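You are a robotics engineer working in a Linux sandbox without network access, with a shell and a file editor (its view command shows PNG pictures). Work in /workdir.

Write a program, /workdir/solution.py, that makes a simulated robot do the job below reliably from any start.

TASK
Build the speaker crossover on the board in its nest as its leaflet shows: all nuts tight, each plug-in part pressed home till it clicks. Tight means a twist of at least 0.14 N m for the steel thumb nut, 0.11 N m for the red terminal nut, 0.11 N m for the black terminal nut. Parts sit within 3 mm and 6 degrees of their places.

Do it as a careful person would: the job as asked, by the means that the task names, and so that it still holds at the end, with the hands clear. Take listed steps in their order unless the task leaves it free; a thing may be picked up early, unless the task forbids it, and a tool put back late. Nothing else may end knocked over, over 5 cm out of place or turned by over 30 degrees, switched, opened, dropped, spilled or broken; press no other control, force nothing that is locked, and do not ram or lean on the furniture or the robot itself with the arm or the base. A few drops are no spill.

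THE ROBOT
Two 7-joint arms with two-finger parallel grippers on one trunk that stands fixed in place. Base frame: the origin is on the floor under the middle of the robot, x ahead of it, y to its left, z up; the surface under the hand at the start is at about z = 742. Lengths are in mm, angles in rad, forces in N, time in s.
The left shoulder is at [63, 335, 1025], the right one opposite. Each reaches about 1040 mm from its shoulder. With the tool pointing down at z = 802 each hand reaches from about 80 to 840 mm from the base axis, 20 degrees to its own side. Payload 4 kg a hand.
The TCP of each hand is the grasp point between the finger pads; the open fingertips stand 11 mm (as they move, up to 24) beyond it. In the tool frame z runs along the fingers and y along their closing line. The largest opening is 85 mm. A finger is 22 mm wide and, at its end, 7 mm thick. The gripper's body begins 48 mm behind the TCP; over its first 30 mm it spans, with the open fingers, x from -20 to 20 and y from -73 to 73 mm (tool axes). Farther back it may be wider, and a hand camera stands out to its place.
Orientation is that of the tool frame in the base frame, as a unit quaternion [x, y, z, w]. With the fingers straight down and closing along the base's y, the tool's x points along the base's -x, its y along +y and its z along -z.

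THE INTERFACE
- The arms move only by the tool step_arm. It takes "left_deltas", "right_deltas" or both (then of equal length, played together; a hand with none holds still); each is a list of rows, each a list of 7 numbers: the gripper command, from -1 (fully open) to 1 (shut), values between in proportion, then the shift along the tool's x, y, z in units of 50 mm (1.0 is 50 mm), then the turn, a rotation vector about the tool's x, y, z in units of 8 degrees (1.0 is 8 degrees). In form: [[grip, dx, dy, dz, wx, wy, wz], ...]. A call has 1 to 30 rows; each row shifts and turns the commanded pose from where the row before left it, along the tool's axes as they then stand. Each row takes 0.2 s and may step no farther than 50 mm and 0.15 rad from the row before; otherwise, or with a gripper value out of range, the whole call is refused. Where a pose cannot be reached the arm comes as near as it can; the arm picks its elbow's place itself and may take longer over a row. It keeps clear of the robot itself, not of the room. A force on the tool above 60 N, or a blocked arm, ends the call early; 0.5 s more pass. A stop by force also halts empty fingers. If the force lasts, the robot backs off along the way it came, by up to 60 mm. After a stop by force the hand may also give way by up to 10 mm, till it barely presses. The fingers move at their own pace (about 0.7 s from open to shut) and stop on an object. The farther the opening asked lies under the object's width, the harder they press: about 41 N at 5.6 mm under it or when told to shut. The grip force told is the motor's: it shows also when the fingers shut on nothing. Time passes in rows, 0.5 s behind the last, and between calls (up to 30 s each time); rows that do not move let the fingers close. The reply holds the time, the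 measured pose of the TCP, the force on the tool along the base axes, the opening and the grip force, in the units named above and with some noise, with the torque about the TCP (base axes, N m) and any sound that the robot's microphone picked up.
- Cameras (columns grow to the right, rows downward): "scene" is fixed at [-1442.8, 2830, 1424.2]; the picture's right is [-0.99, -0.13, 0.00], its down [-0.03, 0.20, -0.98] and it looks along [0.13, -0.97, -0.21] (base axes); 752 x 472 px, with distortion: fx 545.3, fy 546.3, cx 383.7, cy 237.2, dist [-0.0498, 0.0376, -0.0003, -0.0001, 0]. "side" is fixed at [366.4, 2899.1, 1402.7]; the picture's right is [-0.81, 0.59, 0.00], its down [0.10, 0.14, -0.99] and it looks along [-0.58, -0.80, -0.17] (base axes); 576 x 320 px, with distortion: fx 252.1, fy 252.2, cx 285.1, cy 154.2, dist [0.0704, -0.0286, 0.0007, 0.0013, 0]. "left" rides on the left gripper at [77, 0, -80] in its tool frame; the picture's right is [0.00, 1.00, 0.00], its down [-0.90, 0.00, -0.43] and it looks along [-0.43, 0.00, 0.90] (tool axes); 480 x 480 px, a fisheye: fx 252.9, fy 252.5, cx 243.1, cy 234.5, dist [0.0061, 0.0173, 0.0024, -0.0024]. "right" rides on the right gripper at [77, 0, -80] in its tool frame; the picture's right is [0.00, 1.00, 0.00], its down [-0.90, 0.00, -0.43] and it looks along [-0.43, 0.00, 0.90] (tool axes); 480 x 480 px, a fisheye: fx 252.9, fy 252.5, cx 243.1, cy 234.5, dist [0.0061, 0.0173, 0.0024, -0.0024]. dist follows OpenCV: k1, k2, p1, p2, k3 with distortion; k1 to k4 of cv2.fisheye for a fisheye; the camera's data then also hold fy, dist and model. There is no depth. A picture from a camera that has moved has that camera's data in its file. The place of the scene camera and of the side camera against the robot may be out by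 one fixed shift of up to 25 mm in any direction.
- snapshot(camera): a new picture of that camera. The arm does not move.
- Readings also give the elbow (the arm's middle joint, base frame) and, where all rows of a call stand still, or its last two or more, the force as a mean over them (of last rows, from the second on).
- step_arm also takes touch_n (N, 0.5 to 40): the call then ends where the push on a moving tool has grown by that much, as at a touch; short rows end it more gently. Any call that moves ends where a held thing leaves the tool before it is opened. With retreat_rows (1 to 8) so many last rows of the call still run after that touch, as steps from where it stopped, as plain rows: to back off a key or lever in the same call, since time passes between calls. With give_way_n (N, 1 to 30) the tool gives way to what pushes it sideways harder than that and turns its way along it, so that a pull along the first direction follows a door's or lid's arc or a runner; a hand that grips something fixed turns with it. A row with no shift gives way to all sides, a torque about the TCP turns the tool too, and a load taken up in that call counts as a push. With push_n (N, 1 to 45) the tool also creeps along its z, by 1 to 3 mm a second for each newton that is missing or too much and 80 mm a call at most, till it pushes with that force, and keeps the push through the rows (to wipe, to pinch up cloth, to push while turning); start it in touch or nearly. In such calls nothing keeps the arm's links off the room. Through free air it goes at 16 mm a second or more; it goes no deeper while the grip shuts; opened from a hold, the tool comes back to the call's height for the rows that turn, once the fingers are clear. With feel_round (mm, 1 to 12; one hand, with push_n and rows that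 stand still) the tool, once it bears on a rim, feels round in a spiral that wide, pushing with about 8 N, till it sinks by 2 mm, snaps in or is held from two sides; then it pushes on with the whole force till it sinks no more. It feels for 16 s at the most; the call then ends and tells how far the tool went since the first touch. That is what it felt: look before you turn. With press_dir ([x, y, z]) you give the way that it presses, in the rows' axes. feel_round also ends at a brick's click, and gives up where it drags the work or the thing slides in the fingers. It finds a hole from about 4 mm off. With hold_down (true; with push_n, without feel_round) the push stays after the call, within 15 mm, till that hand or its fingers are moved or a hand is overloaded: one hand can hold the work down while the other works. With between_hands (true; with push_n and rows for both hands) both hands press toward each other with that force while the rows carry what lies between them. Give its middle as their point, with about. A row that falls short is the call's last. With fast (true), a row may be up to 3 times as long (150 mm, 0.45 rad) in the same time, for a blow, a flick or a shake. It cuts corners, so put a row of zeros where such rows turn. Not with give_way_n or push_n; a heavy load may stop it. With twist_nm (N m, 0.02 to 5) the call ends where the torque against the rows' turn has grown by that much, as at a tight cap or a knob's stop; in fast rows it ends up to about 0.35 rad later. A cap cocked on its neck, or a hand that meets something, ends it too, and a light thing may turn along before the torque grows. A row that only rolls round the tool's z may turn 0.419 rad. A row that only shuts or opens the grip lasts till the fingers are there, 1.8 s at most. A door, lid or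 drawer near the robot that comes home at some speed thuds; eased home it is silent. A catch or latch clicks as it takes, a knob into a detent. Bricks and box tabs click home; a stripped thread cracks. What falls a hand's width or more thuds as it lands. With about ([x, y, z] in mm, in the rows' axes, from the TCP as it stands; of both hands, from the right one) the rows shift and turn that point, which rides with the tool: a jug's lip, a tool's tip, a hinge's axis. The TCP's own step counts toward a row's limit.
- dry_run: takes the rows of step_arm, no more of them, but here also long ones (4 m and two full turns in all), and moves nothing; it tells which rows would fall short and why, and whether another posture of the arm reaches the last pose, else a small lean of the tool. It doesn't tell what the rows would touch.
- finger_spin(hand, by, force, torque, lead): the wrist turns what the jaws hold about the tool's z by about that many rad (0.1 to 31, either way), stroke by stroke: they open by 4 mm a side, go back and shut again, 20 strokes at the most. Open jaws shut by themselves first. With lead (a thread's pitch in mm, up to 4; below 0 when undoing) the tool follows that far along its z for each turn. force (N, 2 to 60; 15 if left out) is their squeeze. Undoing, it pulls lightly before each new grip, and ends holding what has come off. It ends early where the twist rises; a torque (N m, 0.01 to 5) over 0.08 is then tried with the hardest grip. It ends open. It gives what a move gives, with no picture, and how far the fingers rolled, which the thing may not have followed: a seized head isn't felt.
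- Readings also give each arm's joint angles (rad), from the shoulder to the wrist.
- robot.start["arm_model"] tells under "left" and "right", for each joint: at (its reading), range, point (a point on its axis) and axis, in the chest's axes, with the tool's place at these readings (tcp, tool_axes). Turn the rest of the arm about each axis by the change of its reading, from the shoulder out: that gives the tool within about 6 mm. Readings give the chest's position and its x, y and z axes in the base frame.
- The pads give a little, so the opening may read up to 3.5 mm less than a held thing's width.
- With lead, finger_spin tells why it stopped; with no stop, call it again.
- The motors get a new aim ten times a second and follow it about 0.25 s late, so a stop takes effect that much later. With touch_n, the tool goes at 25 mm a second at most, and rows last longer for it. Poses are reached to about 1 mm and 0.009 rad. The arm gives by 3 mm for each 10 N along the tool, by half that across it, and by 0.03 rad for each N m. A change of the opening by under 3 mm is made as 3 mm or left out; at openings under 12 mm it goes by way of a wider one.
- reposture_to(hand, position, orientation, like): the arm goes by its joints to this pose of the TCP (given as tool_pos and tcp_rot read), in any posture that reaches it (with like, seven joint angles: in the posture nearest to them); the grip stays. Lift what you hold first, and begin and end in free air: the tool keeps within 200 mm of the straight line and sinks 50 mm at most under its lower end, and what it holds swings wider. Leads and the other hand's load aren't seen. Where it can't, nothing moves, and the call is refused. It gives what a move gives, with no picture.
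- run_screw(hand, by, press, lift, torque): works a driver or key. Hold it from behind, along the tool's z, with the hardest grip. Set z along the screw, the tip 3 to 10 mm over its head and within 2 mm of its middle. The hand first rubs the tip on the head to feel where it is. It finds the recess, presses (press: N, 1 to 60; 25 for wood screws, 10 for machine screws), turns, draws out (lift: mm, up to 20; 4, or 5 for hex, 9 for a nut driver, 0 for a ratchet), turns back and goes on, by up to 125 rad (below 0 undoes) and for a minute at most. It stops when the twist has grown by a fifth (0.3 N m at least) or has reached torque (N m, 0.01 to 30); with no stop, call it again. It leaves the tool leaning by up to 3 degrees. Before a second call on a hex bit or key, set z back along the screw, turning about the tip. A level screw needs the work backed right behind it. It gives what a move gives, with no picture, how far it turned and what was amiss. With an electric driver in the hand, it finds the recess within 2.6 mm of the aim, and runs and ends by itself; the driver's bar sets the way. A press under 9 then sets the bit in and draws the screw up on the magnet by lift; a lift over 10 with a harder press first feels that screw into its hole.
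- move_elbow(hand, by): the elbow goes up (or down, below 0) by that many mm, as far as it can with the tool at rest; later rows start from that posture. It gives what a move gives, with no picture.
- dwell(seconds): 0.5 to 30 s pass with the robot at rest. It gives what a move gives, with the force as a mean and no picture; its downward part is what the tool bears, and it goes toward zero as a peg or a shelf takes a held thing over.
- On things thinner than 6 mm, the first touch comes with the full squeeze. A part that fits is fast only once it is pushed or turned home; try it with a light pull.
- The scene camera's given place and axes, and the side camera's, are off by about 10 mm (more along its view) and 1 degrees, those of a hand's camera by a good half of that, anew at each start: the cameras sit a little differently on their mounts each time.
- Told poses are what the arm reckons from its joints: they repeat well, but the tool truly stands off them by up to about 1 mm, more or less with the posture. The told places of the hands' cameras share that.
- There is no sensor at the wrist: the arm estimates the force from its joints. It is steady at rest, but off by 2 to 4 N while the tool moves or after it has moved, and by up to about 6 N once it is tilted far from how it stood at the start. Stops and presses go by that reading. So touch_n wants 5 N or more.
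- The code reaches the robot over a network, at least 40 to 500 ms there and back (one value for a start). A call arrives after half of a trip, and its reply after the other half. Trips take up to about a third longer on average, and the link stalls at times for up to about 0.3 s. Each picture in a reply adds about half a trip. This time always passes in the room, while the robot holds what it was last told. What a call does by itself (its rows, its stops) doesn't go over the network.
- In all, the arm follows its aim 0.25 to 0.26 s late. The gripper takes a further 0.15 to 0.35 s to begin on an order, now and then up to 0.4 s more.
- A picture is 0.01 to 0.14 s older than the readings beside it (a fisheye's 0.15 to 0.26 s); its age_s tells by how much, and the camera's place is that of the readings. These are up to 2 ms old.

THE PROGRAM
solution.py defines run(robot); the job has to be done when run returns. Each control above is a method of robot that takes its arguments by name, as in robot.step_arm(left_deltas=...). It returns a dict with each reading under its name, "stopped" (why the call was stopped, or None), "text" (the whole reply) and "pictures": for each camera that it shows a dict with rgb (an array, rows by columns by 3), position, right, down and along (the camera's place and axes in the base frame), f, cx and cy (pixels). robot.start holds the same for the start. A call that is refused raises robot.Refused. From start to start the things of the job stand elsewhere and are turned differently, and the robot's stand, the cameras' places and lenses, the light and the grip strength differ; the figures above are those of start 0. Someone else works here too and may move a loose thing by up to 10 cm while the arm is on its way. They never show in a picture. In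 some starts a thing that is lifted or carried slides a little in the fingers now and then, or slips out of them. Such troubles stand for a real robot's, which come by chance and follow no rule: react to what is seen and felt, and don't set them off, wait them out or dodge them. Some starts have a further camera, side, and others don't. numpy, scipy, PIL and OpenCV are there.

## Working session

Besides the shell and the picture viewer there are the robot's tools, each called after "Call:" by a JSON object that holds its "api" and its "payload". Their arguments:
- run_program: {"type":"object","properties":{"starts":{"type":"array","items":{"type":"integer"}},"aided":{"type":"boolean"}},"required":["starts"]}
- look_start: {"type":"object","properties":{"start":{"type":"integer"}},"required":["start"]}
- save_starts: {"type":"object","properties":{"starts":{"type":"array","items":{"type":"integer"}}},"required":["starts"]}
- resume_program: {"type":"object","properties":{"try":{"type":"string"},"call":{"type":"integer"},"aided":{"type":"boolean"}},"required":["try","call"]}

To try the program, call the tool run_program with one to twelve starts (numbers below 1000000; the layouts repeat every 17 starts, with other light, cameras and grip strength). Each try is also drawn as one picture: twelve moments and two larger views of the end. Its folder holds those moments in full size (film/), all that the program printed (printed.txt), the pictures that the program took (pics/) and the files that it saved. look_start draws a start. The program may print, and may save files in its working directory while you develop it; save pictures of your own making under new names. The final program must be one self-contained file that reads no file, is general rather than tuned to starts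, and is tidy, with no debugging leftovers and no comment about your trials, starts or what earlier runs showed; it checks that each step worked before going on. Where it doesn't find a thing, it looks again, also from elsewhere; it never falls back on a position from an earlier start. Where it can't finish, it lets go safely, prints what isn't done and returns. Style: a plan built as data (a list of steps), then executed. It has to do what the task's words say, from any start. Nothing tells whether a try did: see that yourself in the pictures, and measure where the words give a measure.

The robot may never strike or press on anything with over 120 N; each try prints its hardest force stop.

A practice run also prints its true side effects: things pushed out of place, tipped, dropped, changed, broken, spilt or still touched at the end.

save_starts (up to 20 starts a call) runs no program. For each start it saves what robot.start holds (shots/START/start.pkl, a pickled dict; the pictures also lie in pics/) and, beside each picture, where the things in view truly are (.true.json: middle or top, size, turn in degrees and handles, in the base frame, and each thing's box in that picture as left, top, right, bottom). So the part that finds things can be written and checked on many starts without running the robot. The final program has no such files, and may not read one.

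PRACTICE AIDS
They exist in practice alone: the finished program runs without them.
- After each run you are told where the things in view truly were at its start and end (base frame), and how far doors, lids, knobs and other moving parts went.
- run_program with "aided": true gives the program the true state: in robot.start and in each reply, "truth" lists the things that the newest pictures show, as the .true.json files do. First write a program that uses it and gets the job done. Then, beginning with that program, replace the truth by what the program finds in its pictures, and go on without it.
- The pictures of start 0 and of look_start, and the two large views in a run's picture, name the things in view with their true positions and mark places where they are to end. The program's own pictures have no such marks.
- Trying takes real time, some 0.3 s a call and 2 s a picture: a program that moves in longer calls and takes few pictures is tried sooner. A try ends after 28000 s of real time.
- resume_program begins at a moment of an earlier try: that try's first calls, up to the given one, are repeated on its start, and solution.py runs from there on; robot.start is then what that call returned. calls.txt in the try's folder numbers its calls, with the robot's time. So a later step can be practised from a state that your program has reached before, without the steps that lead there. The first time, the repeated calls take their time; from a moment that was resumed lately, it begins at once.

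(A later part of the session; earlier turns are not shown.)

```bash
cd /workdir && cat src/55_bench.py src/70_job.py
```

```text
# ------------------------------------------------------------------ the workplace


NEST = Solid.spanning((-99, -144, -60), (99, 144, 5))
# What stands round the nest, in the board's frame, with some room to spare.
FURNITURE = [Solid.spanning((-375, -463, -60), (400, 1500, BENCH_LEVEL)),
             Solid.spanning((MAT_EDGE, -MAT_HALF_WIDTH, -60), (400, 1500, MAT_LEVEL)),
             NEST,
             Solid.spanning((-1500, -900, -760), (900, -457, 1500)),
             Solid.spanning((370, -900, -760), (900, 1500, 1500)),
             Solid.spanning((-1500, -900, -760), (-535, -75, 1500)),
             Solid.spanning((-130, 420, -60), (400, 1500, 0)),
             Solid.spanning((-150, 530, -60), (400, 1500, 90)),
             Solid.spanning((170, 480, -60), (400, 1500, 260))]
ROBOT_STAND = Solid.spanning((-200, -450, 0), (160, 450, 880))
HOVER = 80.0


def on_mat(points):
    """Which points of the board's frame are over the mat."""
    return (points[..., 0] > MAT_EDGE) & (points[..., 1] > -MAT_HALF_WIDTH)


class Bench:
    """What is known of the board, the leaflet and the parts."""

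    def __init__(self, board):
        self.board = board
        self.leaflet = LEAFLET.grown(np.array([0, 150, 0])).within(leaflet_frame(board, 150, 0, 0))
        self.loose = []
        self.done = []

    def place_of(self, step, bottom):
        """The frame of a step's part, its label facing the robot, with its underside at a height over the board."""
        return self.board @ frame((step.x, step.y, bottom + step.kind.half[2]), turn((0, 0, -90)))

    def level(self, position):
        """The height of the mat or the bare bench at a place."""
        return self.board[2, 3] + np.where(on_mat(apply(inverse(self.board), position)), MAT_LEVEL, BENCH_LEVEL)

    def lies_flat(self, solid):
        return np.ptp(self.level(solid.grown(1).skin(15))) == 0

    def unaccounted(self):
        """The kinds of the parts that are neither on the board nor known to lie somewhere."""
        kinds = [step.kind for step in PLAN if step not in self.done]
        for part in self.loose:
            kinds.remove(part.kind)
        return kinds

    def mounted(self):
        """The studs, and the parts that are on the board."""
        studs = [Solid.spanning((step.x - 3, step.y - 3, 0), (step.x + 3, step.y + 3, step.entry), round=True)
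                 for step in PLAN if step.action == "screw"]
        return ([stud.within(self.board) for stud in studs]
                + [Part(step.kind, self.place_of(step, step.seat)).solid for step in self.done])

    def obstacles(self, but=None, margin=3):
        things = self.mounted() + [part.solid for part in self.loose if part is not but]
        return ([solid.within(self.board) for solid in FURNITURE] + [ROBOT_STAND, self.leaflet.grown(5)]
                + [solid.grown(margin) for solid in things])

    def hover_over(self, tool):
        return lifted(tool, max(0, self.board[2, 3] + HOVER - apply(tool, (0, 0, 24))[2]))


# ------------------------------------------------------------------ planning moves and grasps


@dataclass
class Hold:
    """How a part sits in the hand."""

    kind: Kind
    frame: np.ndarray
    width: float
    opening: float

    @property
    def solid(self):
        return Solid(self.frame, self.kind.half, self.kind.round)


@dataclass
class Visit:
    """A frame for the tool, and the frame and joints from which it is reached straight down."""

    tool: np.ndarray
    hover: np.ndarray
    joints: np.ndarray


@dataclass
class Move:
    """A part taken up, and where it is set down again unless it is ready to be mounted."""

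    hold: Hold
    take: Visit
    put: Visit = None


def closing_lines(part):
    """The level lines along which jaws can close on a part, with the part's frame and width for each."""
    if part.kind.round:
        frames = [part.frame @ nudge((0, 0, 0, 0, 0, spin)) for spin in range(0, 360, 15)]
        lines = [(spun[:3, 1], spun, part.kind.size[1]) for spun in frames]
    else:
        lines = [(side * axis, part.frame, width)
                 for axis, width in zip(part.frame[:3, :3].T, part.kind.size) for side in (1, -1)]
    return [(line, spun, width) for line, spun, width in lines if abs(line[2]) < 0.2]


def grasp(kind, lying, yaw, tilt, width, floors):
    """The tool's frame for a grasp whose fingertips keep their distance from some of the part's faces.

    `floors` holds that distance with the direction, seen from the part's middle, of each such face.
    """
    axes = hand_axes(yaw, tilt)
    tip = 8 * axes[:, 2]
    for distance, way in floors:
        most = abs(way @ lying[:3, :3]) @ kind.half - distance - FINGER_HALF_WIDTH * abs(way @ axes[:, 0])
        tip -= way * max(0, tip @ way - most)
    return frame(lying[:3, 3] + tip - fingertip(width) * axes[:, 2], axes)


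def hold_after(kind, lying, tool, width, opening):
    """How the part will sit once the jaws have centred and squared it."""
    held = inverse(tool) @ lying
    return Hold(kind, frame(held[:3, 3] * (1, 0, 1), squared(held[:3, :3], np.array([0, 1.0, 0]))), width, opening)


class Planner:
    """Finds postures, routes and grasps that keep hand and arm clear of everything."""

    def __init__(self, chain, bench):
        self.chain = chain
        self.bench = bench
        self.hub = chain.posture(frame(apply(bench.board, (-90, 40, 200)), hand_axes(180)), 0)

    def posture_is_clear(self, joints, opening, solids, load=None):
        tool, links = self.chain.links(joints)
        return (is_clear(links, LINK_RADIUS, solids) and hand_is_clear(tool, opening, solids)
                and (load is None or is_clear(apply(tool, load.skin(15)), 8, solids)))

    def line_is_clear(self, start, end, opening, solids, load=None):
        count = int(abs(end - start) @ (16, 16, 10, 12, 8, 8, 5)) + 3
        return all(self.posture_is_clear(joints, opening, solids, load)
                   for joints in np.linspace(start, end, count)[1:-1])

    def hub_for(self, joints):
        return np.r_[self.hub[:6], joints[6]]

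    def route(self, start, end, opening, solids, load=None):
        """The postures to go through on the way from one posture to another."""
        for stops in ([], [self.hub_for(start)], [self.hub_for(end)]):
            way = [start, *stops, end]
            if all(self.line_is_clear(*leg, opening, solids, load) for leg in zip(way, way[1:])):
                return stops
        return [self.hub_for(start), self.hub_for(end)]

    def visit(self, tool, openings, solids, hover=None):
        """A clear way to the tool's frame for the jaws at these openings, or None."""
        hover = self.bench.hover_over(tool) if hover is None else hover
        path = frames_between(hover, tool, 12)
        if not all(hand_is_clear(goal, opening, solids) for goal in path[::-1] for opening in openings):
            return None
        for swing in (0, 0.45, -0.45, 0.9, -0.9):
            joints = self.chain.posture(hover, swing)
            below = None if joints is None else self.chain.follow(joints, path)
            if (below and all(is_clear(self.chain.links(one)[1], LINK_RADIUS, solids) for one in (joints, below[-1]))
                    and self.line_is_clear(joints, self.hub_for(joints), max(openings), solids)):
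                return Visit(tool, hover, joints)
        return None

    def takes(self, part, choices, solids):
        """The moves that take the part, for choices of (line, frame, width, tilt, floors)."""
        for spare, (line, lying, width, tilt, floors) in itertools.product((16, 9), choices):
            tool = grasp(part.kind, lying, heading(line) - 90, tilt, width, floors)
            if visit := self.visit(tool, (width + spare, width), solids):
                yield Move(hold_after(part.kind, lying, tool, width, width + spare), visit)

    def mounting_move(self, part, solids):
        """An upright grasp from which the part can go on the board."""
        kind = part.kind
        if part.turns_to_go or not self.bench.lies_flat(part.solid):
            return None
        floors = [(kind.size[2] - kind.grip_depth, -UP)]
        choices = [(line, lying, width, 0, floors) for line, lying, width in closing_lines(part)
                   if width == kind.size[1] and abs(line @ lying[:3, 1]) > 0.9]
        choices.sort(key=lambda choice: choice[0][1])
        return next(self.takes(part, choices, solids), None)

    def free_spots(self, part):
        """Places with room round them, where the arm moves at ease; the best first."""
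        places = apply(self.bench.board, plane_grid((-240, -300), (101, 301), 20, 0).reshape(-1, 3))
        places[:, 2] = self.bench.level(places)
        room = np.min([solid.gaps(places + 12 * UP) for solid in self.bench.obstacles(part)[2:]], 0)
        reach = np.linalg.norm((places - self.chain.shoulder)[:, :2], axis=1)
        merit = np.minimum(room, 80) - 0.3 * abs(reach - 480) - 0.08 * np.linalg.norm(places - part.frame[:3, 3], axis=1)
        spots = []
        for index in np.argsort(-merit):
            if (room[index] > part.kind.half.max() + 18 and len(spots) < 8
                    and all(np.linalg.norm(places[index] - spot) > 70 for spot in spots)
                    and self.bench.lies_flat(Solid(frame(places[index]), np.full(3, part.kind.half.max() + 12)))):
                spots.append(places[index])
        return spots

    def puts(self, hold, axes, spots, solids):
        """The ways to set a held part down with its axes like these but for the heading, and how it then lies."""
        height = abs(axes[2]) @ hold.kind.half
        for spot, yaw in itertools.product(spots, range(0, 360, 20)):
            lying = frame(spot + height * UP, turn((0, 0, yaw)) @ axes)
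            if visit := self.visit(lying @ inverse(hold.frame), (hold.opening, hold.width), solids):
                yield visit, Part(hold.kind, lying)

    def regrasps(self, part, quarter_turn, solids):
        """The moves that shift a part, or turn it a quarter towards upright, with the axes it gets."""
        tilts = (-38, 52, -32, 58, -44, 46) if quarter_turn else (0, 15, -15, 28, -28, 40, 52)
        for tilt, (line, lying, width) in itertools.product(tilts, closing_lines(part)):
            tipping = turn(-np.sign(tilt) * 90 * quarter_turn * unit(line * (1, 1, 0)))
            axes = squared(tipping @ lying[:3, :3], UP)
            if Part(part.kind, frame(axes=axes)).turns_to_go == part.turns_to_go - quarter_turn:
                choice = (line, lying, width, tilt, [(2.5, -UP), (2.5, -UP @ tipping)])
                for move in itertools.islice(self.takes(part, [choice], solids), 1):
                    yield move, axes

    def first_move(self, part, original, shifts):
        """The first of the moves that bring a part into the hand upright, with so many shifts at most."""
        solids = self.bench.obstacles(original)
        if move := self.mounting_move(part, solids):
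            return move
        for quarter_turn in [1] * (part.turns_to_go > 0) + [0] * (shifts > 0):
            spots = self.free_spots(original)
            for move, axes in itertools.islice(self.regrasps(part, quarter_turn, solids), 4):
                for put, after in itertools.islice(self.puts(move.hold, axes, spots, solids), 12):
                    if self.first_move(after, original, shifts - 1 + quarter_turn):
                        return Move(move.hold, move.take, put)
        return None

    def next_move(self, part):
        return self.first_move(part, part, 0) or self.first_move(part, part, 1) or self.first_move(part, part, 2)

    def vantage(self, point, yaw, tilt, distance, opening):
        """A place from which the camera looks at a point, from that side if it can; or None."""
        solids = self.bench.obstacles()
        for side, lean in itertools.product((0, 180, 90, -90), (0, 15, -15)):
            axes = hand_axes(yaw + side, tilt + lean)
            tool = frame(point - axes @ (40, 0, distance), axes)
            if visit := self.visit(tool, (opening,), solids, hover=tool):
                return visit
        return None


# ------------------------------------------------------------------ doing the job

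# Where the hand goes to look for the board: the TCP in the base frame.
LOOKOUTS = [(560, -450, 980), (480, -300, 1020), (480, -600, 1020), (620, -450, 1050)]
# Pictures to take: the point looked at in the board's frame, and the hand's yaw, tilt and distance.
BOARD_TOUR = [((0, 0), yaw, tilt, 115) for yaw, tilt in
              ((0, -25), (90, 20), (90, -20), (270, 20), (270, -20), (180, 20), (180, -5))]
BENCH_TOUR = [((x, y), 180, 8, 185) for x, ys in ((160, (270, -20, -290)), (-30, (-290, -20, 270)), (-200, (270, -20, -290)))
              for y in ys]
BENCH_CORNERS = np.array([(-375, -463), (400, 420)])


class Builder:
    """Carries out the steps of the plan and checks each of them."""

    def __init__(self, robot):
        self.arm = Arm(robot)
        self.bench = None
        self.planner = None
        self.hold = None

    # ---- getting about

    def must(self, worked):
        """Gives up the attempt if a move was stopped or the held part is gone."""
        if self.hold and self.arm.opening < self.hold.width - 4:
            kind, self.hold = self.hold.kind, None
            raise Trouble(f"the {kind.name} slipped out")
        if not worked:
            raise Trouble(f"the arm did not get there ({self.arm.stopped})")

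    def rise(self):
        """Takes the hand straight up to where it is clear of the parts."""
        hover = self.bench.hover_over(self.arm.tool)
        if hover[2, 3] > self.arm.tool[2, 3] + 2:
            self.must(self.arm.slide(hover, 15))

    def travel(self, visit):
        load = self.hold and self.hold.solid
        stops = self.planner.route(self.arm.joints, visit.joints, self.arm.opening, self.bench.obstacles(), load)
        for joints in [*stops, visit.joints]:
            self.must(self.arm.swing(joints))

    # ---- looking

    def tour(self, stops):
        """Takes a picture at each stop that the hand can get to."""
        self.arm.jaws(FULL_OPENING)
        views = []
        for point, yaw, tilt, distance in stops:
            if visit := self.planner.vantage(apply(self.bench.board, (*point, 0)), yaw, tilt, distance, FULL_OPENING):
                self.travel(visit)
                views.append(self.arm.look())
        return views

    def find_board(self):
        for place in LOOKOUTS:
            self.must(self.arm.slide(frame(place, hand_axes(0, -10)), 40))
            if (board := spot_board(self.arm.look())) is not None:
                return board
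        raise Trouble("the board is not to be seen")

    def get_ready(self):
        """Finds the board, the leaflet and the parts."""
        self.arm.park_other_arm()
        self.bench = Bench(self.find_board())
        self.planner = Planner(self.arm.chain, self.bench)
        close, wide = self.tour(BOARD_TOUR), self.tour(BENCH_TOUR)
        self.bench.board, self.arm.mount_error, support = calibrate(close, wide, self.bench.board)
        note('board', self.bench.board[:3, 3], heading(self.bench.board[:, 0]), support)  #dev
        if support < 0.6:
            raise Trouble("the board is not as the leaflet shows it")
        self.bench.leaflet = find_leaflet(wide, self.bench.board)
        self.bench.loose = find_parts(wide, self.bench.unaccounted(), self.bench, *BENCH_CORNERS, any_stance=False)
        for part in self.bench.loose: note('found', part)  #dev

    def search(self, kind, place):
        """Looks for a part: round the place where it was last, then all over the bench from two sides."""
        tours = []
        if place is not None:
            middle = apply(inverse(self.bench.board), place)[:2]
            point = np.clip(middle, (-200, -320), (170, 280))
            tours.append(([(point, yaw, 8, 150) for yaw in (180, 90)], np.clip([middle - 170, middle + 170], *BENCH_CORNERS)))
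        tours += [([(point, yaw + side, tilt, distance) for point, yaw, tilt, distance in BENCH_TOUR], BENCH_CORNERS)
                  for side in (0, 90)]
        for stops, corners in tours:
            found = find_parts(self.tour(stops), self.bench.unaccounted(), self.bench, *corners, any_stance=True)
            for part in found: note('found', part)  #dev
            self.bench.loose += found
            if any(part.kind is kind for part in found):
                return
        raise Trouble(f"the {kind.name} is not to be found")

    def see_again(self, part, reaches):
        """Updates a loose part's frame from a new picture; False if the picture doesn't show it there."""
        view = self.arm.look()
        others = [other.solid for other in self.bench.loose if other is not part] + [NEST.within(self.bench.board)]
        seen, support = fit_resting([view], part, self.bench, others, reaches)
        note('see', seen, round(support, 2), six_between(part.frame, seen.frame), truth=seen)  #dev
        if support > 0.5:
            part.frame = seen.frame
        return support > 0.5

    def see_hold(self, view):
        """Finds from a picture how the part now sits between the fingers."""
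        held = Part(self.hold.kind, view.tool @ self.hold.frame)
        change, support = fit_outlines([view], [part_outline(view, held)],
                                       lambda view, six: inverse(view.camera) @ view.tool @ moved(self.hold.frame, six),
                                       (2, 0.3, 2, 0, 2, 0), (8, 4, 2))
        note('hold', change, round(support, 2), truth=Part(held.kind, view.tool @ moved(self.hold.frame, change)))  #dev
        if support > 0.5:
            self.hold.frame = moved(self.hold.frame, change)

    def see_board(self, view, step):
        """The board's frame as a picture shows it round a step's place."""
        board = self.bench.board
        solids = self.bench.mounted() + ([self.hold.solid.within(view.tool)] if self.hold else [])
        outline = board_outline(view, board, [solid.grown(1) for solid in solids], self.bench.done)
        outline = outline.only(np.hypot(*(outline.points[:, :2] - (step.x, step.y)).T) < 100)
        place = frame((step.x, step.y, 0))
        change, support = fit_outlines([view], [outline],
                                       lambda view, six: inverse(view.camera) @ board @ place @ nudge(six) @ inverse(place),
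                                       (1, 1, 0.5, 0, 0, 0.3), (4, 2, 2))
        note('local', change, round(support, 2), len(outline.points))  #dev
        return board @ place @ nudge(change * (support > 0.5)) @ inverse(place)

    # ---- handling parts

    def take(self, part, move, sure):
        """Grasps a part and lifts it; False if it is not where the move expects it."""
        arm, planned = self.arm, part.frame
        arm.jaws(move.hold.opening)
        self.travel(move.take)

        def grasp_now():
            change = part.frame @ inverse(planned)
            twist = 0 if part.kind.round and not part.turns_to_go else heading(change[:, 0])
            return moved(frame(part.frame[:3, 3]), np.r_[0, 0, 0, 0, 0, twist]) @ frame(-planned[:3, 3]) @ move.take.tool

        if not self.see_again(part, (7, 4, 2)) and not sure:
            raise Lost(part)
        if abs(six_between(move.take.tool, grasp_now())).max() > 7:
            return False
        self.must(arm.slide(lifted(grasp_now(), 45), 20))
        if not arm.slide(lifted(grasp_now(), 7), 5, touch_n=12) or not (self.see_again(part, (8, 4, 2)) or sure):
            raise Lost(part)
        arm.slide(grasp_now(), 2, touch_n=8)
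        arm.jaws(0)
        if not -3.6 < arm.opening - move.hold.width < 1.2:
            arm.jaws(move.hold.opening)
            raise Lost(part)
        self.hold = hold_after(part.kind, part.frame, arm.tool, move.hold.width, move.hold.opening)
        self.bench.loose.remove(part)
        self.rise()
        return True

    def put(self, visit, lying):
        """Sets the held part down so that it lies like this."""
        arm = self.arm
        self.travel(visit)
        self.must(arm.slide(lifted(visit.tool, 22), 20))
        self.see_hold(arm.look())
        tool = lying @ inverse(self.hold.frame)
        self.must(arm.slide(lifted(tool, 5), 6))
        arm.slide(lifted(tool, -1.5), 1, touch_n=6)
        self.must(True)
        part = Part(self.hold.kind, arm.tool @ self.hold.frame)
        self.release(self.hold.opening)
        self.bench.loose.append(part)
        self.see_again(part, (6, 3, 2))
        self.rise()
        return part

    def release(self, opening):
        self.hold = None
        self.arm.jaws(opening)

    def fetch(self, kind):
        """Gets a part of the kind into the hand, upright; by way of a free spot if need be."""
        part, sure = None, False
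        for _ in range(12):
            if part is None and not (choices := [one for one in self.bench.loose if one.kind is kind]):
                self.search(kind, self.last_place)
                sure = True
                continue
            part = part or choices[0]
            self.last_place = part.frame[:3, 3]
            if not (move := self.planner.next_move(part)):
                raise Trouble(f"the {kind.name} is out of reach")
            note('move', part, move.hold.width, move.take.joints, move.put and move.put.joints)  #dev
            try:
                if self.take(part, move, sure):
                    if not move.put:
                        return
                    part, sure = self.put(move.put, move.put.tool @ move.hold.frame), False
            except Lost:
                note('lost')  #dev
                self.bench.loose.remove(part)
                part = None
                self.rise()
        raise Trouble(f"the {kind.name} could not be taken")

    def line_up(self, step):
        """Holds the part just over its stud or socket; returns the tool's frame with the part home."""
        arm, hold = self.arm, self.hold
        solids = self.bench.obstacles(margin=0.5)

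        def home(board, spin):
            place = board @ inverse(self.bench.board) @ self.bench.place_of(step, step.seat)
            if step.kind.round:
                held = hand_axes(spin) @ hold.frame[:3, :3]
                place[:3, :3] = squared(held, UP)
            else:
                place = place @ nudge((0, 0, 0, 0, 0, spin))
            return place @ inverse(hold.frame)

        for spin in (180, 150, 210, 90, 270) if step.kind.round else (self.flip, 180):
            if visit := self.planner.visit(home(self.bench.board, spin), (hold.width + 8,), solids):
                break
        else:
            raise Trouble(f"there is no room for the hand at the {step.kind.name}'s place")
        self.travel(visit)
        tool, drop = visit.tool, step.entry - step.seat
        for height in (16, 6):
            self.must(arm.slide(lifted(tool, drop + height), 12))
            view = arm.look()
            self.see_hold(view)
            tool = home(self.see_board(view, step), spin)
        tool = moved(tool, self.offset)  #dev
        self.must(arm.slide(lifted(tool, drop + 2), 1))
        note('lined up', six_between(lifted(tool, drop + 2), arm.tool))  #dev
        return tool

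    flip = 0  #dev
    offset = np.zeros(6)  #dev
    last_place = None


class Lost(Trouble):
    """A loose part is not where it was seen."""
```

```bash
cd /workdir && cat dev/build.sh dev/hooks.py dev/x_mech5.py dev/rec.py dev/aid.py dev/tr.sh dev/data.py; ls runs | head -50; du -sh runs; df -h /workdir
```

```text
#!/bin/bash
# build.sh [tail.py]: dev/sol.py = src + hooks; solution.py = that + an experiment's tail.  build.sh final: src without #dev lines
cd /workdir; cat src/*.py dev/hooks.py > dev/sol.py
if [ "$1" = final ]; then cat src/*.py | grep -v '#dev$' > solution.py; else cat dev/sol.py $1 > solution.py; fi; python3 -m py_compile solution.py
import sys,os; sys.path.insert(0,'/workdir/dev')
from rec import Rec
np.set_printoptions(precision=2,suppress=True,linewidth=200)
exec(open('/workdir/dev/aid.py').read())
REC=None
Part.__repr__=lambda p: f"<{p.kind.name} {p.frame[:3,3].round(1)} top={p.frame[:3,2].round(2)} x={heading(p.frame[:,0]):.0f} {np.array(getattr(p,'stats',[]))}>"
def note(*a,truth=None):
    if REC is None: return
    if truth is not None:
        T=[part_of(t) for t in REC.log[-1][2].get('truth',[]) if kind_of(t['name']) is truth.kind]
        if T:
            r=min(T,key=lambda r:np.linalg.norm(r.frame[:3,3]-truth.frame[:3,3])); a=(*a,'ERR',(truth.frame[:3,3]-r.frame[:3,3]).round(1))
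    REC.note(*[round(float(x),2) if isinstance(x,(float,np.floating)) else x for x in a])
def run(robot):
    global REC
    k=int(os.getcwd().split('start')[-1])%17
    robot=REC=Rec(robot); b=Builder(robot); arm=b.arm
    def report(step):
        v=arm.look(); p=Part(step.kind,b.bench.place_of(step,step.seat)); note('result',truth=p)
    def ring(step,off=(0,0,0,0,0,0),spin=False):
        b.offset=np.array(off,float); b.fetch(step.kind); tool=b.line_up(step); H=lambda: round(arm.tool[2,3]-tool[2,3],1)
        arm.slide(lifted(tool,-3),1,touch_n=6); note('touch at',H(),off)
        if H()>step.entry-step.seat-2:
            arm.rest(5,push_n=10,feel_round=4); note('felt',H(),six_between(tool,arm.tool))
            arm.slide(lifted(arm.tool,-3-H()),1,touch_n=6); note('touch at',H())
        if spin:
            for _ in range(4):
                if arm.spin(25,0.2)[1]: break
            arm.spin(1,0.2); b.hold=None
        else: b.release(b.hold.width+8)
        b.bench.done.append(step); report(step); b.rise(); report(step)
    def plug(step,off=(0,0,0,0,0,0),flip=0,feel=False):
        b.offset=np.array(off,float); b.flip=flip; b.fetch(step.kind); tool=b.line_up(step); H=lambda: round(arm.tool[2,3]-tool[2,3],1)
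        arm.slide(lifted(tool,-3),1,touch_n=6); note('touch at',H(),off,flip); arm.sounds=[]
        if feel and H()>3: arm.rest(5,push_n=15,feel_round=4); note('felt',H(),six_between(tool,arm.tool))
        for f in (15,25,35,45):
            arm.rest(6,push_n=f); note('pressed',f,H())
            if arm.sounds: break
        b.release(b.hold.width+8); arm.rest(3); note('free',H()); arm.play([np.array([0,0,-5,0,0,0.])]); note('5 up',H())
        b.bench.done.append(step); report(step); b.rise(); report(step)
    try:
        b.get_ready()
        X=lambda x=0,y=0,w=0:(x,y,0,0,0,w)
        if k in (0,12): ring(PLAN[0],spin=True); ring(PLAN[1],spin=True)
        if k in (1,13): ring(PLAN[2],X(1.5)); ring(PLAN[5],X(0,1.2)); ring(PLAN[8],X(1.2)); plug(PLAN[14])
        if k in (2,14): ring(PLAN[3],X(2.5)); ring(PLAN[6],X(2)); ring(PLAN[9],X(0,2)); plug(PLAN[13])
        if k in (3,15): ring(PLAN[4]); ring(PLAN[7]); ring(PLAN[10]); ring(PLAN[0],X(1)); plug(PLAN[11])
        if k in (4,16): plug(PLAN[15]); plug(PLAN[16]); plug(PLAN[17])
        if k==5: plug(PLAN[11],flip=180); plug(PLAN[12],X(1.2)); plug(PLAN[18])
        if k==6: plug(PLAN[11],X(0,1.2)); plug(PLAN[12],X(2,0),feel=True); plug(PLAN[19],X(0,0,5))
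        if k==7: plug(PLAN[17],X(1.2,1.2)); plug(PLAN[18],X(0,2.2),feel=True); plug(PLAN[15],X(3,3),feel=True)
        if k==8: plug(PLAN[14]); plug(PLAN[13]); plug(PLAN[16])
        if k==9: plug(PLAN[18]); plug(PLAN[19]); plug(PLAN[17])
        if k==10: ring(PLAN[2]); ring(PLAN[3]); ring(PLAN[4]); ring(PLAN[5]); ring(PLAN[6]); ring(PLAN[7])
        if k==11: plug(PLAN[11]); plug(PLAN[12]); plug(PLAN[15])
    except Exception as e:
        import traceback; note(traceback.format_exc()); print('trouble',repr(e)[:200])
    finally: robot.save()
import pickle, time
class Rec:
    "records every call and reply of the robot"
    def __init__(s,robot):
        s.robot=robot; s.start=robot.start; s.Refused=robot.Refused; s.log=[('start',{},{k:v for k,v in robot.start.items() if k!='pictures'})]; s.f=open('trace.txt','w')
    def __getattr__(s,name):
        def call(**kw):
            r=getattr(s.robot,name)(**kw); s.log.append((name,kw,r)); n=len(s.log)-1
            k={a.replace('right_deltas','n'):(len(b) if a.endswith('deltas') else b) for a,b in kw.items() if a not in ('hand','like','orientation','position')}
            rd=' '.join(f"{a[6:9]}={r[a]}" for a in ('right_tool_pos','right_contact_force','right_width','right_grip_force') if a in r)
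            ex={a:b for a,b in r.items() if not a.startswith(('left_','right_','chest','right joints allow','left joints allow','stopped in')) and a not in('text','truth','pictures','time','stopped','taken','head pan, tilt','stops so far')}
            if name!='snapshot': s.f.write(f"#{n} t{r.get('time','')} {name} {k} {rd} {(r['stopped'] or '')[:110]} {ex or ''}\n")
            else: s.f.write(f"#{n} snapshot\n")
            s.f.flush(); return r
        return call
    def note(s,*a): s.f.write('   '+' '.join(str(x) for x in a)+'\n'); s.f.flush()
    def save(s): pickle.dump(s.log,open('log.pkl','wb'))
def kind_of(name):
    for key,k in (('red t',RED_NUT),('black t',BLACK_NUT),('thumb',THUMB_NUT),('large',LARGE_COIL),('medium',MEDIUM_COIL),('small',SMALL_COIL),('disc',DISC),('red cap',RED_CAP),('yellow',YELLOW_CAP),('blue',BLUE_CAP),('resis',RESISTOR),('fuse',FUSE),('green',LOW_PLUG),('orange',HIGH_PLUG)):
        if key in name: return k
def part_of(t): return Part(kind_of(t['name']),frame(t['centre'],turn((0,0,t['yaw']))@turn((90*(t['tilt']>45),0,0))))
def leaflet_at(board,x=170,y=0,yaw=0): return Solid.spanning((0,-212,0),(12,212,260)).within(board@frame((x,y,-18),turn((0,0,yaw)))@frame(axes=turn((0,30,0))))
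#!/bin/bash
# tr.sh run [from] [to]: compact trace
grep -v "snapshot$" /workdir/runs/$1/trace.txt | grep -v "step_arm {'n': 2} " | sed -n "${2:-1},${3:-999}p" | sed "s/step_arm //; s/reposture_to {}/REPOST/; s/stopped in row/row/; s/ (right hand)//; s/the force on the tool changed by as much as was asked.*now l\?/TOUCH/; s/too=//; s/con=/F/; s/'//g; s/, /,/g" | cut -c1-${4:-170}
import sys;sys.path.insert(0,'/workdir/dev')
from sol import *; import sol, pickle,time,glob,json
from sheet import sheet
np.set_printoptions(precision=2,suppress=True,linewidth=170)
def views_of(run,me=np.eye(4)):
    V=[];w=85
    for n,(name,kw,r) in enumerate(pickle.load(open(f'/workdir/runs/{run}/log.pkl','rb'))):
        w=r.get('right_width',w)
        if name=='snapshot': v=View(r['pictures']['right'],w,me); v.n=n; V.append(v)
    return V
def load(run):
    V=views_of(run); b,m,s=calibrate(V[1:8],spot_board(V[0]))
    for v in V: v.calibrate(m)
    return V,b,m,s
def truth(i):
    seen={}
    for f in glob.glob(f'/workdir/shots/{i%17}/pics/*.true.json'):
        for t in json.load(open(f))['things']: seen[(t['name'],tuple(t['centre']))]=t
    return list(seen.values())
def u8(a): return np.clip(a,0,255).astype(np.uint8)
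002_start1
003_start0
004_start0
005_start0
006_start0
006_start1
006_start10
006_start11
006_start2
006_start3
006_start4
006_start5
006_start6
006_start7
006_start8
006_start9
007_start0
008_start0
009_start102
009_start119
009_start136
009_start153
009_start17
009_start170
009_start187
009_start204
009_start34
009_start51
009_start68
009_start85
010_start221
010_start238
010_start255
010_start272
010_start289
010_start306
010_start323
010_start340
010_start357
010_start374
010_start391
010_start408
011_start510
011_start511
011_start512
011_start513
011_start514
011_start515
011_start516
011_start517
1.2G	runs
Filesystem      Size  Used Avail Use% Mounted on
/dev/vda        252G  3.2G   79G   4% /
```

```bash
cd /workdir && ls runs/011_start518 runs/011_start518/film runs/011_start518/pics | head -80; dev/tr.sh 011_start518 20 200 190
```

```text
runs/011_start518:
calls.txt
film
film.png
log.pkl
pics
printed.txt
solution.py
trace.txt

runs/011_start518/film:
00_0s.png
01_17s.png
02_45s.png
03_65s.png
04_84s.png
05_113s.png
06_144s.png
07_174s.png
08_216s.png
09_255s.png
10_317s.png
11_363s.png

runs/011_start518/pics:
000_left.json
000_left.png
000_right.json
000_right.png
000_scene.json
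000_scene.png
000_side.json
000_side.png
005_right.json
005_right.png
010_right.json
010_right.png
014_right.json
014_right.png
018_right.json
018_right.png
022_right.json
022_right.png
026_right.json
026_right.png
030_right.json
030_right.png
034_right.json
034_right.png
039_right.json
039_right.png
042_right.json
042_right.png
046_right.json
046_right.png
050_right.json
050_right.png
053_right.json
053_right.png
057_right.json
057_right.png
060_right.json
060_right.png
065_right.json
065_right.png
069_right.json
069_right.png
075_right.json
075_right.png
079_right.json
079_right.png
088_right.json
088_right.png
094_right.json
094_right.png
100_right.json
100_right.png
104_right.json
104_right.png
115_right.json
#52 t94.7 REPOST [307.3,-726.9,937.9] F[0.4,-1.4,1.6] wid=85.1 gri=0.2  
   board [ 570.26 -436.28  760.12] -0.02 0.94
   found <blue capacitor [ 584.7 -733.5  749.2] top=[-0.64 -0.77 -0.  ] x=-40 [1.65 0.79 0.87 0.41]>
   found <pink fuse [ 701.3 -455.3  747.2] top=[-0.99  0.12 -0.  ] x=-97 [1.62 0.77 0.92 1.11]>
   found <steel thumb nut [ 533.5 -231.3  748.8] top=[0. 0. 1.] x=-17 [1.61 0.81 0.8  0.32]>
   found <steel thumb nut [ 437.9 -131.9  746.6] top=[0. 0. 1.] x=-11 [1.59 0.73 0.88 0.56]>
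   found <steel thumb nut [ 360.2 -102.9  746.7] top=[0. 0. 1.] x=17 [1.57 0.79 0.83 0.9 ]>
   found <clamp disc [ 693.  -124.   746.1] top=[0. 0. 1.] x=0 [1.55 0.7  0.88 0.54]>
   found <red capacitor [ 733.4 -605.3  753.6] top=[-0.5  -0.87 -0.  ] x=-30 [1.55 0.78 0.8  0.72]>
   found <white resistor [ 531.9 -754.3  748.1] top=[-0.95 -0.3  -0.  ] x=-73 [1.55 0.73 0.83 0.58]>
   found <white resistor [ 400.7 -710.4  746.1] top=[ 0.6 -0.8  0. ] x=37 [1.47 0.67 0.81 0.46]>
   found <medium coil [ 820.5 -193.4  753.1] top=[0. 0. 1.] x=6 [1.46 0.63 0.84 0.31]>
   found <yellow capacitor [ 719.5 -665.9  751.1] top=[-0.62 -0.79 -0.  ] x=-38 [1.46 0.7  0.78 0.61]>
   found <blue capacitor [ 661.8 -771.7  749.2] top=[0.29 0.96 0.  ] x=163 [1.46 0.73 0.73 0.16]>
   found <clamp disc [ 673.5 -233.9  746.1] top=[0. 0. 1.] x=-0 [1.44 0.69 0.82 1.1 ]>
   found <green LOW plug [ 367.1 -463.1  747.3] top=[-0.09 -1.    0.  ] x=-5 [1.42 0.54 0.96 1.15]>
   found <large coil [ 383.3 -298.7  753.1] top=[0. 0. 1.] x=1 [1.42 0.56 0.87 0.31]>
   found <clamp disc [ 475.9 -268.1  746.1] top=[0. 0. 1.] x=-0 [1.41 0.69 0.79 1.03]>
   found <orange HIGH plug [ 638.9 -612.   749.8] top=[-0.48 -0.88 -0.  ] x=-29 [1.39 0.7  0.77 1.16]>
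   found <small coil [ 712.2 -365.7  751. ] top=[0. 0. 1.] x=-16 [1.37 0.58 0.83 0.82]>
   found <red terminal nut [ 422.8 -454.5  748.5] top=[0. 0. 1.] x=-32 [1.32 0.56 0.77 0.61]>
   found <black terminal nut [ 489.6 -706.1  750.8] top=[0. 0. 1.] x=34 [1.28 0.58 0.71 0.33]>
   move <red capacitor [ 733.4 -605.3  753.6] top=[-0.5  -0.87 -0.  ] x=-30 [1.55 0.78 0.8  0.72]> 30 [-0.37  0.97  0.    0.93  0.05  0.98 -0.17] [-0.08  0.55  0.9   2.07 -0.91  0.65  1.06]
#55 t113.4 {n: 1} [307.5,-726.8,937.8] F[0.3,-1.3,1.6] wid=46.4 gri=0.1  
#56 t118.2 REPOST [730.3,-602.9,863.4] F[1.2,-1.0,1.4] wid=46.4 gri=0.1  
   see <red capacitor [ 733.  -605.3  753.1] top=[-0.51 -0.86 -0.  ] x=-30 []> 0.98 [-0.34 -0.5   0.14 -0.   -0.41  0.  ] ERR [-0.  -1.3  0.1]
#59 t121.4 {n: 3} [729.6,-603.7,815.6] F[2.2,-0.6,0.1] wid=46.4 gri=0.0  
#60 t123.8 {n: 8,touch_n: 12} [729.2,-603.1,777.0] F[1.0,0.0,1.5] wid=46.4 gri=0.1  
   see <red capacitor [ 733.1 -605.5  753.1] top=[-0.51 -0.86 -0.  ] x=-31 []> 0.8 [ 0.19 -0.    0.1  -0.   -0.49  0.  ] ERR [ 0.1 -1.5  0.1]
#63 t127.0 {n: 4,touch_n: 8} [729.0,-603.3,770.8] F[0.7,-2.4,0.6] wid=46.4 gri=0.1  
#64 t128.9 {n: 1} [729.0,-603.3,771.0] F[0.5,-2.5,0.6] wid=30.1 gri=36.9  
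#65 t131.1 {n: 7} [729.1,-603.3,862.7] F[1.6,-0.6,-0.1] wid=30.1 gri=36.3  
#66 t135.8 REPOST [406.5,-613.6,863.4] F[3.6,-4.3,-0.2] wid=30.1 gri=36.4  
#67 t137.4 {n: 4} [406.2,-614.5,789.9] F[1.0,-2.4,-0.4] wid=30.1 gri=36.7  
   hold [-2.45  0.32  2.92  0.    1.3   0.  ] 0.96 ERR [-1.  -1.3 -3. ]
#70 t140.4 {n: 3} [408.7,-615.2,776.4] F[2.3,-1.8,0.7] wid=30.1 gri=37.2  
#71 t142.3 {n: 6,touch_n: 6} [408.2,-614.7,772.5] F[1.2,-2.7,-2.0] wid=30.1 gri=37.0  
#72 t143.7 {n: 1} [408.3,-614.6,772.5] F[0.1,-1.6,1.6] wid=45.5 gri=0.0  
   see <red capacitor [ 409.2 -616.6  751.1] top=[-0.5  -0.87  0.  ] x=-30 []> 0.83 [-0.81  0.    0.72  0.22 -0.15 -0.12] ERR [ 0.2 -1.6  0.1]
#75 t147.5 {n: 7} [408.7,-613.8,862.8] F[3.1,-1.4,0.5] wid=45.5 gri=0.1  
   move <red capacitor [ 409.2 -616.6  751.1] top=[-0.5  -0.87  0.  ] x=-30 []> 40 [-1.08  0.79  0.    1.56 -0.59  1.25 -0.7 ] [-1.3   0.72  0.    2.06 -1.24  0.98  2.71]
#76 t149.1 {n: 1} [408.2,-614.6,862.8] F[2.6,-2.3,0.7] wid=55.6 gri=0.0  
#77 t155.0 REPOST [404.2,-625.4,858.6] F[-1.6,-2.6,-0.2] wid=55.6 gri=0.0  
   see <red capacitor [ 408.9 -616.4  751.1] top=[-0.5  -0.86  0.  ] x=-30 []> 0.79 [-0.31 -0.04 -0.06  0.   -0.11 -0.  ] ERR [-0.1 -1.4  0.1]
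#80 t158.1 {n: 3} [403.4,-624.9,811.9] F[1.8,-2.0,0.3] wid=55.6 gri=0.0  
#81 t160.4 {n: 8,touch_n: 12} [404.0,-625.5,774.8] F[1.9,-0.7,-0.1] wid=55.6 gri=0.1  
   see <red capacitor [ 409.6 -615.3  751. ] top=[-0.5  -0.86  0.  ] x=-30 []> 0.83 [ 0.02 -0.07 -1.27  0.   -0.01 -0.  ] ERR [ 0.6 -0.3 -0. ]
#84 t163.7 {n: 4,touch_n: 8} [404.9,-624.2,767.0] F[1.0,-1.5,-0.4] wid=55.6 gri=0.0  
#85 t165.7 {n: 1} [404.9,-624.4,767.3] F[0.7,-1.4,-0.7] wid=40.0 gri=36.7  
#86 t167.9 {n: 7} [403.9,-624.4,858.9] F[0.4,0.0,-0.8] wid=40.0 gri=36.7  
   refused 2 [-1.07  0.78  0.01  1.56 -0.6   1.25 -0.69] [-1.3   0.72  0.    2.06 -1.24  0.98  2.71]
#87 t174.1 REPOST [411.4,-611.4,860.6] F[-1.4,-1.6,-0.5] wid=40.0 gri=36.6  
#88 t179.9 REPOST [395.3,-621.6,855.3] F[-0.2,-2.6,-1.1] wid=40.0 gri=36.7  
#89 t181.5 {n: 4} [394.5,-622.4,786.9] F[0.9,-1.5,0.1] wid=40.0 gri=36.7  
   hold [ 0.48  0.38 -0.62  0.    0.22  0.  ] 0.79 ERR [ 0.  -1.3  0.4]
#92 t184.5 {n: 3} [394.8,-621.8,769.7] F[0.5,-1.9,0.8] wid=40.0 gri=37.1  
#93 t186.7 {n: 7,touch_n: 6} [395.1,-621.7,764.9] F[1.4,-1.9,1.5] wid=40.0 gri=36.8  
#94 t188.5 {n: 1} [395.0,-621.7,764.9] F[2.3,-2.1,-2.6] wid=55.6 gri=0.1  
   see <red capacitor [ 410.6 -617.1  755.1] top=[-0. -0.  1.] x=109 []> 0.73 [-0.55 -0.06 -0.28  0.16  0.03 -0.43] ERR [ 0.6 -1.1  0.1]
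#97 t192.3 {n: 7} [395.1,-620.3,853.2] F[1.5,-0.6,0.2] wid=55.6 gri=0.2  
   move <red capacitor [ 410.6 -617.1  755.1] top=[-0. -0.  1.] x=109 []> 22 [-0.69  0.55  0.    1.75 -0.    0.84 -0.54] None
#98 t193.8 {n: 1} [395.2,-620.6,853.1] F[1.2,-2.5,0.2] wid=37.6 gri=0.0  
#99 t204.0 REPOST [410.0,-616.7,864.1] F[0.6,-3.4,-0.3] wid=37.6 gri=0.0  
   see <red capacitor [ 410.7 -617.   755.1] top=[-0. -0.  1.] x=109 []> 0.93 [ 0.09 -0.1   0.01  0.    0.   -0.33] ERR [ 0.7 -1.   0.1]
#102 t207.0 {n: 3} [409.8,-616.5,817.3] F[1.1,-1.5,0.2] wid=37.6 gri=0.2  
#103 t209.4 {n: 8,touch_n: 12} [411.1,-617.8,781.5] F[1.2,-1.0,-1.1] wid=37.6 gri=0.1  
   see <red capacitor [ 410.2 -616.7  755.1] top=[-0. -0.  1.] x=109 []> 0.93 [ 0.41  0.38 -0.02  0.    0.   -0.01] ERR [ 0.2 -0.7  0.1]
#106 t212.6 {n: 4,touch_n: 8} [410.4,-616.7,772.6] F[3.2,-2.4,-0.5] wid=37.6 gri=0.0  
#107 t214.0 {n: 1} [410.0,-616.5,774.0] F[2.3,-2.4,0.2] wid=22.0 gri=36.9  
#108 t216.2 {n: 7} [410.4,-616.4,864.2] F[1.7,-0.3,1.0] wid=22.0 gri=37.1  
#109 t223.3 REPOST [554.6,-344.9,863.6] F[0.4,-1.5,0.5] wid=22.0 gri=36.7  
#110 t225.1 {n: 5} [553.6,-344.3,815.4] F[1.4,-0.7,-0.4] wid=22.0 gri=36.5  
   hold [-0.72  0.39  0.25  0.   -0.54  0.  ] 0.77 ERR [ 0.9 -0.9 -0.4]
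   local [-0.08  0.16  0.01  0.    0.    0.02] 1.0 49
#113 t227.7 {n: 1} [553.2,-343.1,804.9] F[1.8,-0.1,0.5] wid=22.0 gri=37.0  
   hold [ 1.32 -0.06 -1.85  0.    0.07  0.  ] 0.88 ERR [ 0.3 -0.2  2.4]
   local [ 0.12 -0.04  0.11  0.    0.    0.22] 1.0 39
#116 t231.5 {n: 7} [553.7,-345.7,799.2] F[0.2,0.1,1.3] wid=22.0 gri=36.8  
   lined up [-0.37 -0.39  0.32  0.08 -0.05 -0.2 ]
#117 t233.4 {n: 10,touch_n: 6} [554.0,-345.6,799.1] F[-0.4,-0.1,0.9] wid=22.0 gri=36.6 row 6: TOUCH 
   touch at 6.6 (0,0,0,0,0,0) 0
#118 t235.4 {n: 6,push_n: 15} [554.2,-345.3,798.9] F[-4.1,-0.8,15.0] wid=22.0 gri=36.8  
   pressed 15 6.4
#119 t237.4 {n: 6,push_n: 25} [554.7,-344.9,798.0] F[-5.5,0.3,24.2] wid=22.0 gri=36.4  
   pressed 25 5.5
#120 t239.4 {n: 6,push_n: 35} [554.8,-344.9,797.8] F[-7.8,0.6,34.4] wid=22.0 gri=36.7  
   pressed 35 5.3
#121 t241.4 {n: 6,push_n: 45} [554.6,-344.0,794.2] F[-12.5,-0.4,45.1] wid=22.0 gri=36.9  
   pressed 45 1.7
#122 t244.2 {n: 1} [554.9,-344.3,794.5] F[1.6,-1.4,-1.1] wid=30.8 gri=0.0  
#123 t245.6 {n: 3} [554.9,-344.3,794.5] F[1.7,-1.7,-1.1] wid=30.8 gri=0.1  
   free 2.0
#124 t247.2 {n: 1} [554.5,-345.0,783.3] F[-1.8,-2.3,18.0] wid=28.8 gri=7.9  
   5 up -9.2
   result ERR [ 0.3  0.7 -1.9]
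#127 t250.8 {n: 6} [553.5,-345.7,855.2] F[-0.4,-2.1,-2.1] wid=28.8 gri=7.8  
#128 t251.8 {n: 1} [555.4,-344.8,863.4] F[0.8,-2.6,-3.9] wid=28.8 gri=8.1  
   result ERR [ -0.7   8.7 -74.9]
   move <yellow capacitor [ 719.5 -665.9  751.1] top=[-0.62 -0.79 -0.  ] x=-38 [1.46 0.7  0.78 0.61]> 26 [-0.45  1.01  0.    0.85  0.06  1.03 -0.24] [-0.05  0.54  0.9   2.07 -0.87  0.61  0.8
#131 t255.2 {n: 1} [554.8,-344.8,864.2] F[0.4,-3.4,-0.2] wid=41.6 gri=0.0  
#132 t261.5 REPOST [716.2,-663.6,862.5] F[1.8,-3.4,-0.3] wid=41.6 gri=0.1  
   see <yellow capacitor [ 719.6 -666.   751.1] top=[-0.59 -0.81 -0.  ] x=-36 []> 0.98 [ 0.09  0.01 -0.02 -0.    2.07 -0.  ] ERR [ 0.6 -1.   0.1]
#135 t264.4 {n: 3} [716.1,-663.8,815.4] F[3.4,-4.1,0.0] wid=41.6 gri=0.0  
#136 t266.9 {n: 8,touch_n: 12} [715.7,-663.4,777.3] F[2.5,-2.0,-1.1] wid=41.6 gri=0.1  
   see <yellow capacitor [ 719.3 -666.   751.1] top=[-0.59 -0.81 -0.  ] x=-36 []> 1.0 [-0.17  0.01  0.2  -0.   -0.23  0.  ] ERR [ 0.3 -1.   0.1]
#139 t270.1 {n: 4,touch_n: 8} [716.3,-663.8,770.5] F[1.7,-1.2,1.0] wid=41.6 gri=0.2  
#140 t271.5 {n: 1} [716.4,-663.8,771.0] F[1.4,-1.8,0.6] wid=25.9 gri=37.6  
#141 t273.7 {n: 7} [717.1,-663.3,862.3] F[1.6,-1.0,-1.4] wid=25.9 gri=37.1  
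#142 t277.9 REPOST [407.2,-613.6,863.8] F[1.3,-0.5,0.0] wid=25.9 gri=37.0  
#143 t279.6 {n: 4} [407.0,-613.9,789.9] F[0.5,-0.9,0.6] wid=25.9 gri=36.6  
   hold [-1.28  0.6   0.9   0.    0.61  0.  ] 1.0 ERR [-0.9 -1.2 -1.2]
#146 t282.6 {n: 3} [408.3,-613.7,775.0] F[1.8,-1.8,0.6] wid=25.9 gri=36.9  
#147 t284.8 {n: 7,touch_n: 6} [409.5,-614.4,769.2] F[0.9,-0.8,0.1] wid=25.9 gri=36.8  
#148 t286.2 {n: 1} [409.5,-614.5,769.2] F[0.7,-1.0,0.3] wid=41.9 gri=0.2  
   see <yellow capacitor [ 411.2 -617.5  749.1] top=[-0.61 -0.79  0.  ] x=-38 []> 0.97 [0.89 1.01 0.67 0.28 0.28 0.12] ERR [-0.8 -1.5  0.1]
#151 t289.9 {n: 7} [409.0,-614.1,863.5] F[2.2,-1.4,-0.3] wid=41.6 gri=0.1  
   move <yellow capacitor [ 411.2 -617.5  749.1] top=[-0.61 -0.79  0.  ] x=-38 []> 32 [-1.11  0.75  0.    1.64 -0.65  1.16 -0.74] [-0.16  0.88  0.    1.6   0.79  1.32 -2.55]
#152 t291.4 {n: 1} [408.8,-614.4,863.2] F[1.9,-1.5,-0.2] wid=47.5 gri=0.0  
#153 t296.9 REPOST [403.8,-627.3,858.6] F[2.3,-0.3,0.9] wid=47.5 gri=0.0  
   see <yellow capacitor [ 411.5 -617.5  749.1] top=[-0.62 -0.79  0.  ] x=-38 []> 0.95 [ 0.18 -0.02 -0.23  0.   -0.09  0.  ] ERR [-0.5 -1.5  0.1]
#156 t299.8 {n: 3} [404.1,-627.5,813.1] F[1.6,-0.5,0.9] wid=47.5 gri=0.0  
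#157 t302.2 {n: 8,touch_n: 12} [403.5,-627.6,774.8] F[1.5,-0.8,-0.8] wid=47.5 gri=0.1  
   see <yellow capacitor [ 411.8 -616.4  748.9] top=[-0.62 -0.78  0.  ] x=-38 []> 0.83 [-0.45 -0.17 -1.02  0.   -0.44  0.  ] ERR [-0.2 -0.4 -0.1]
#160 t305.4 {n: 4,touch_n: 8} [404.1,-626.6,767.0] F[-1.1,-0.5,1.1] wid=47.5 gri=0.2  
#161 t306.9 {n: 1} [404.1,-626.7,767.3] F[-1.0,-0.8,1.3] wid=32.0 gri=36.4  
#162 t309.1 {n: 7} [405.1,-626.8,859.3] F[0.5,-2.8,-0.8] wid=32.0 gri=36.8  
#163 t317.1 REPOST [422.1,-601.7,854.8] F[1.0,-4.0,-0.2] wid=32.0 gri=36.7  
#164 t318.7 {n: 4} [420.9,-600.6,787.6] F[4.1,-2.7,0.7] wid=32.0 gri=37.1  
   hold [-0.02  0.48 -0.13  0.   -0.28  0.  ] 1.0 ERR [ 0.1 -0.5  0.3]
#167 t321.7 {n: 3} [422.2,-602.4,770.3] F[2.8,-1.3,1.1] wid=32.0 gri=37.0  
#168 t323.7 {n: 6,touch_n: 6} [421.8,-602.6,765.7] F[0.9,-2.2,3.6] wid=32.0 gri=36.9  
#169 t325.1 {n: 1} [421.6,-602.3,764.6] F[0.8,-3.3,2.0] wid=47.5 gri=0.1  
   see <yellow capacitor [ 410.  -617.5  753.1] top=[-0.  0.  1.] x=-38 []> 0.93 [ 0.31 -0.65  0.15  0.04  0.06  0.02] ERR [ 0.  -0.5  0.1]
#172 t328.9 {n: 7} [421.5,-602.4,855.1] F[2.3,-2.0,0.4] wid=47.5 gri=0.1  
   move <yellow capacitor [ 410.  -617.5  753.1] top=[-0.  0.  1.] x=-38 []> 18 [-0.69  0.55  0.    1.76 -0.    0.84  0.03] None
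#173 t330.3 {n: 1} [421.5,-602.3,854.8] F[2.5,-2.1,0.4] wid=33.7 gri=0.0  
#174 t338.7 REPOST [409.8,-617.4,864.2] F[0.2,-2.2,-1.0] wid=33.7 gri=0.1  
   see <yellow capacitor [ 410.4 -618.3  753.1] top=[-0.  0.  1.] x=-38 []> 0.88 [ 0.84 -0.43 -0.03  0.    0.   -0.57] ERR [ 0.4 -1.3  0.1]
#177 t341.8 {n: 3} [410.5,-618.4,818.3] F[2.6,-2.1,-1.4] wid=33.7 gri=0.0  
#178 t344.1 {n: 8,touch_n: 12} [410.8,-618.4,780.9] F[0.4,-1.2,1.6] wid=33.7 gri=0.0  
   see <yellow capacitor [ 409.3 -618.6  753.1] top=[-0.  0.  1.] x=-37 []> 0.77 [-0.71 -0.97  0.    0.    0.    1.85] ERR [-0.7 -1.6  0.1]
#181 t347.6 {n: 5,touch_n: 8} [409.3,-618.8,773.2] F[1.0,-1.0,0.2] wid=33.7 gri=0.1  
#182 t348.9 {n: 1} [409.4,-618.8,773.4] F[1.0,-1.3,0.2] wid=18.0 gri=37.1  
#183 t351.1 {n: 7} [409.1,-618.3,864.1] F[3.1,-0.8,0.7] wid=18.0 gri=37.1  
#184 t356.2 REPOST [554.4,-408.6,864.2] F[0.3,-1.6,-1.2] wid=18.0 gri=37.7  
#185 t358.0 {n: 5} [554.5,-408.6,814.3] F[0.9,-2.0,-0.4] wid=18.0 gri=36.9  
   hold [ 0.97  0.28 -1.86  0.   -0.41  0.  ] 0.83 ERR [ 0.5 -2.1  1.7]
   local [ 1.19 -0.13  6.59  0.    0.    0.02] 0.33 265
#189 t361.8 {n: 1} [554.8,-407.0,805.1] F[-2.0,-2.4,13.2] wid=18.0 gri=37.2  
#190 t362.8 {n: 1} [554.6,-407.3,805.1] F[-1.7,-3.6,16.4] wid=18.0 gri=36.8  
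   Traceback (most recent call last):
  File "solution.py",line 1467,in run
    if k==8: plug(PLAN[14]); plug(PLAN[13]); plug(PLAN[16])
                             ~~~~^^^^^^^^^^
  File "solution.py",line 1448,in plug
    b.offset=np.array(off,float); b.flip=flip; b.fetch(step.kind); tool=b.line_up(step); H=lambda: round(arm.tool[2,3]-tool[2,3],1)
                                                                        ~~~~~~~~~^^^^^^
  File "solution.py",line 1400,in line_up
    self.must(arm.slide(lifted(tool,drop + height),12))
    ~~~~~~~~~^^^^^^^^^^^^^^^^^^^^^^^^^^^^^^^^^^^^^^^^^^^^
  File "solution.py",line 1205,in must
    raise Trouble(f"the arm did not get there ({self.arm.stopped})")
<run_path>.Trouble: the arm did not get there ()
```

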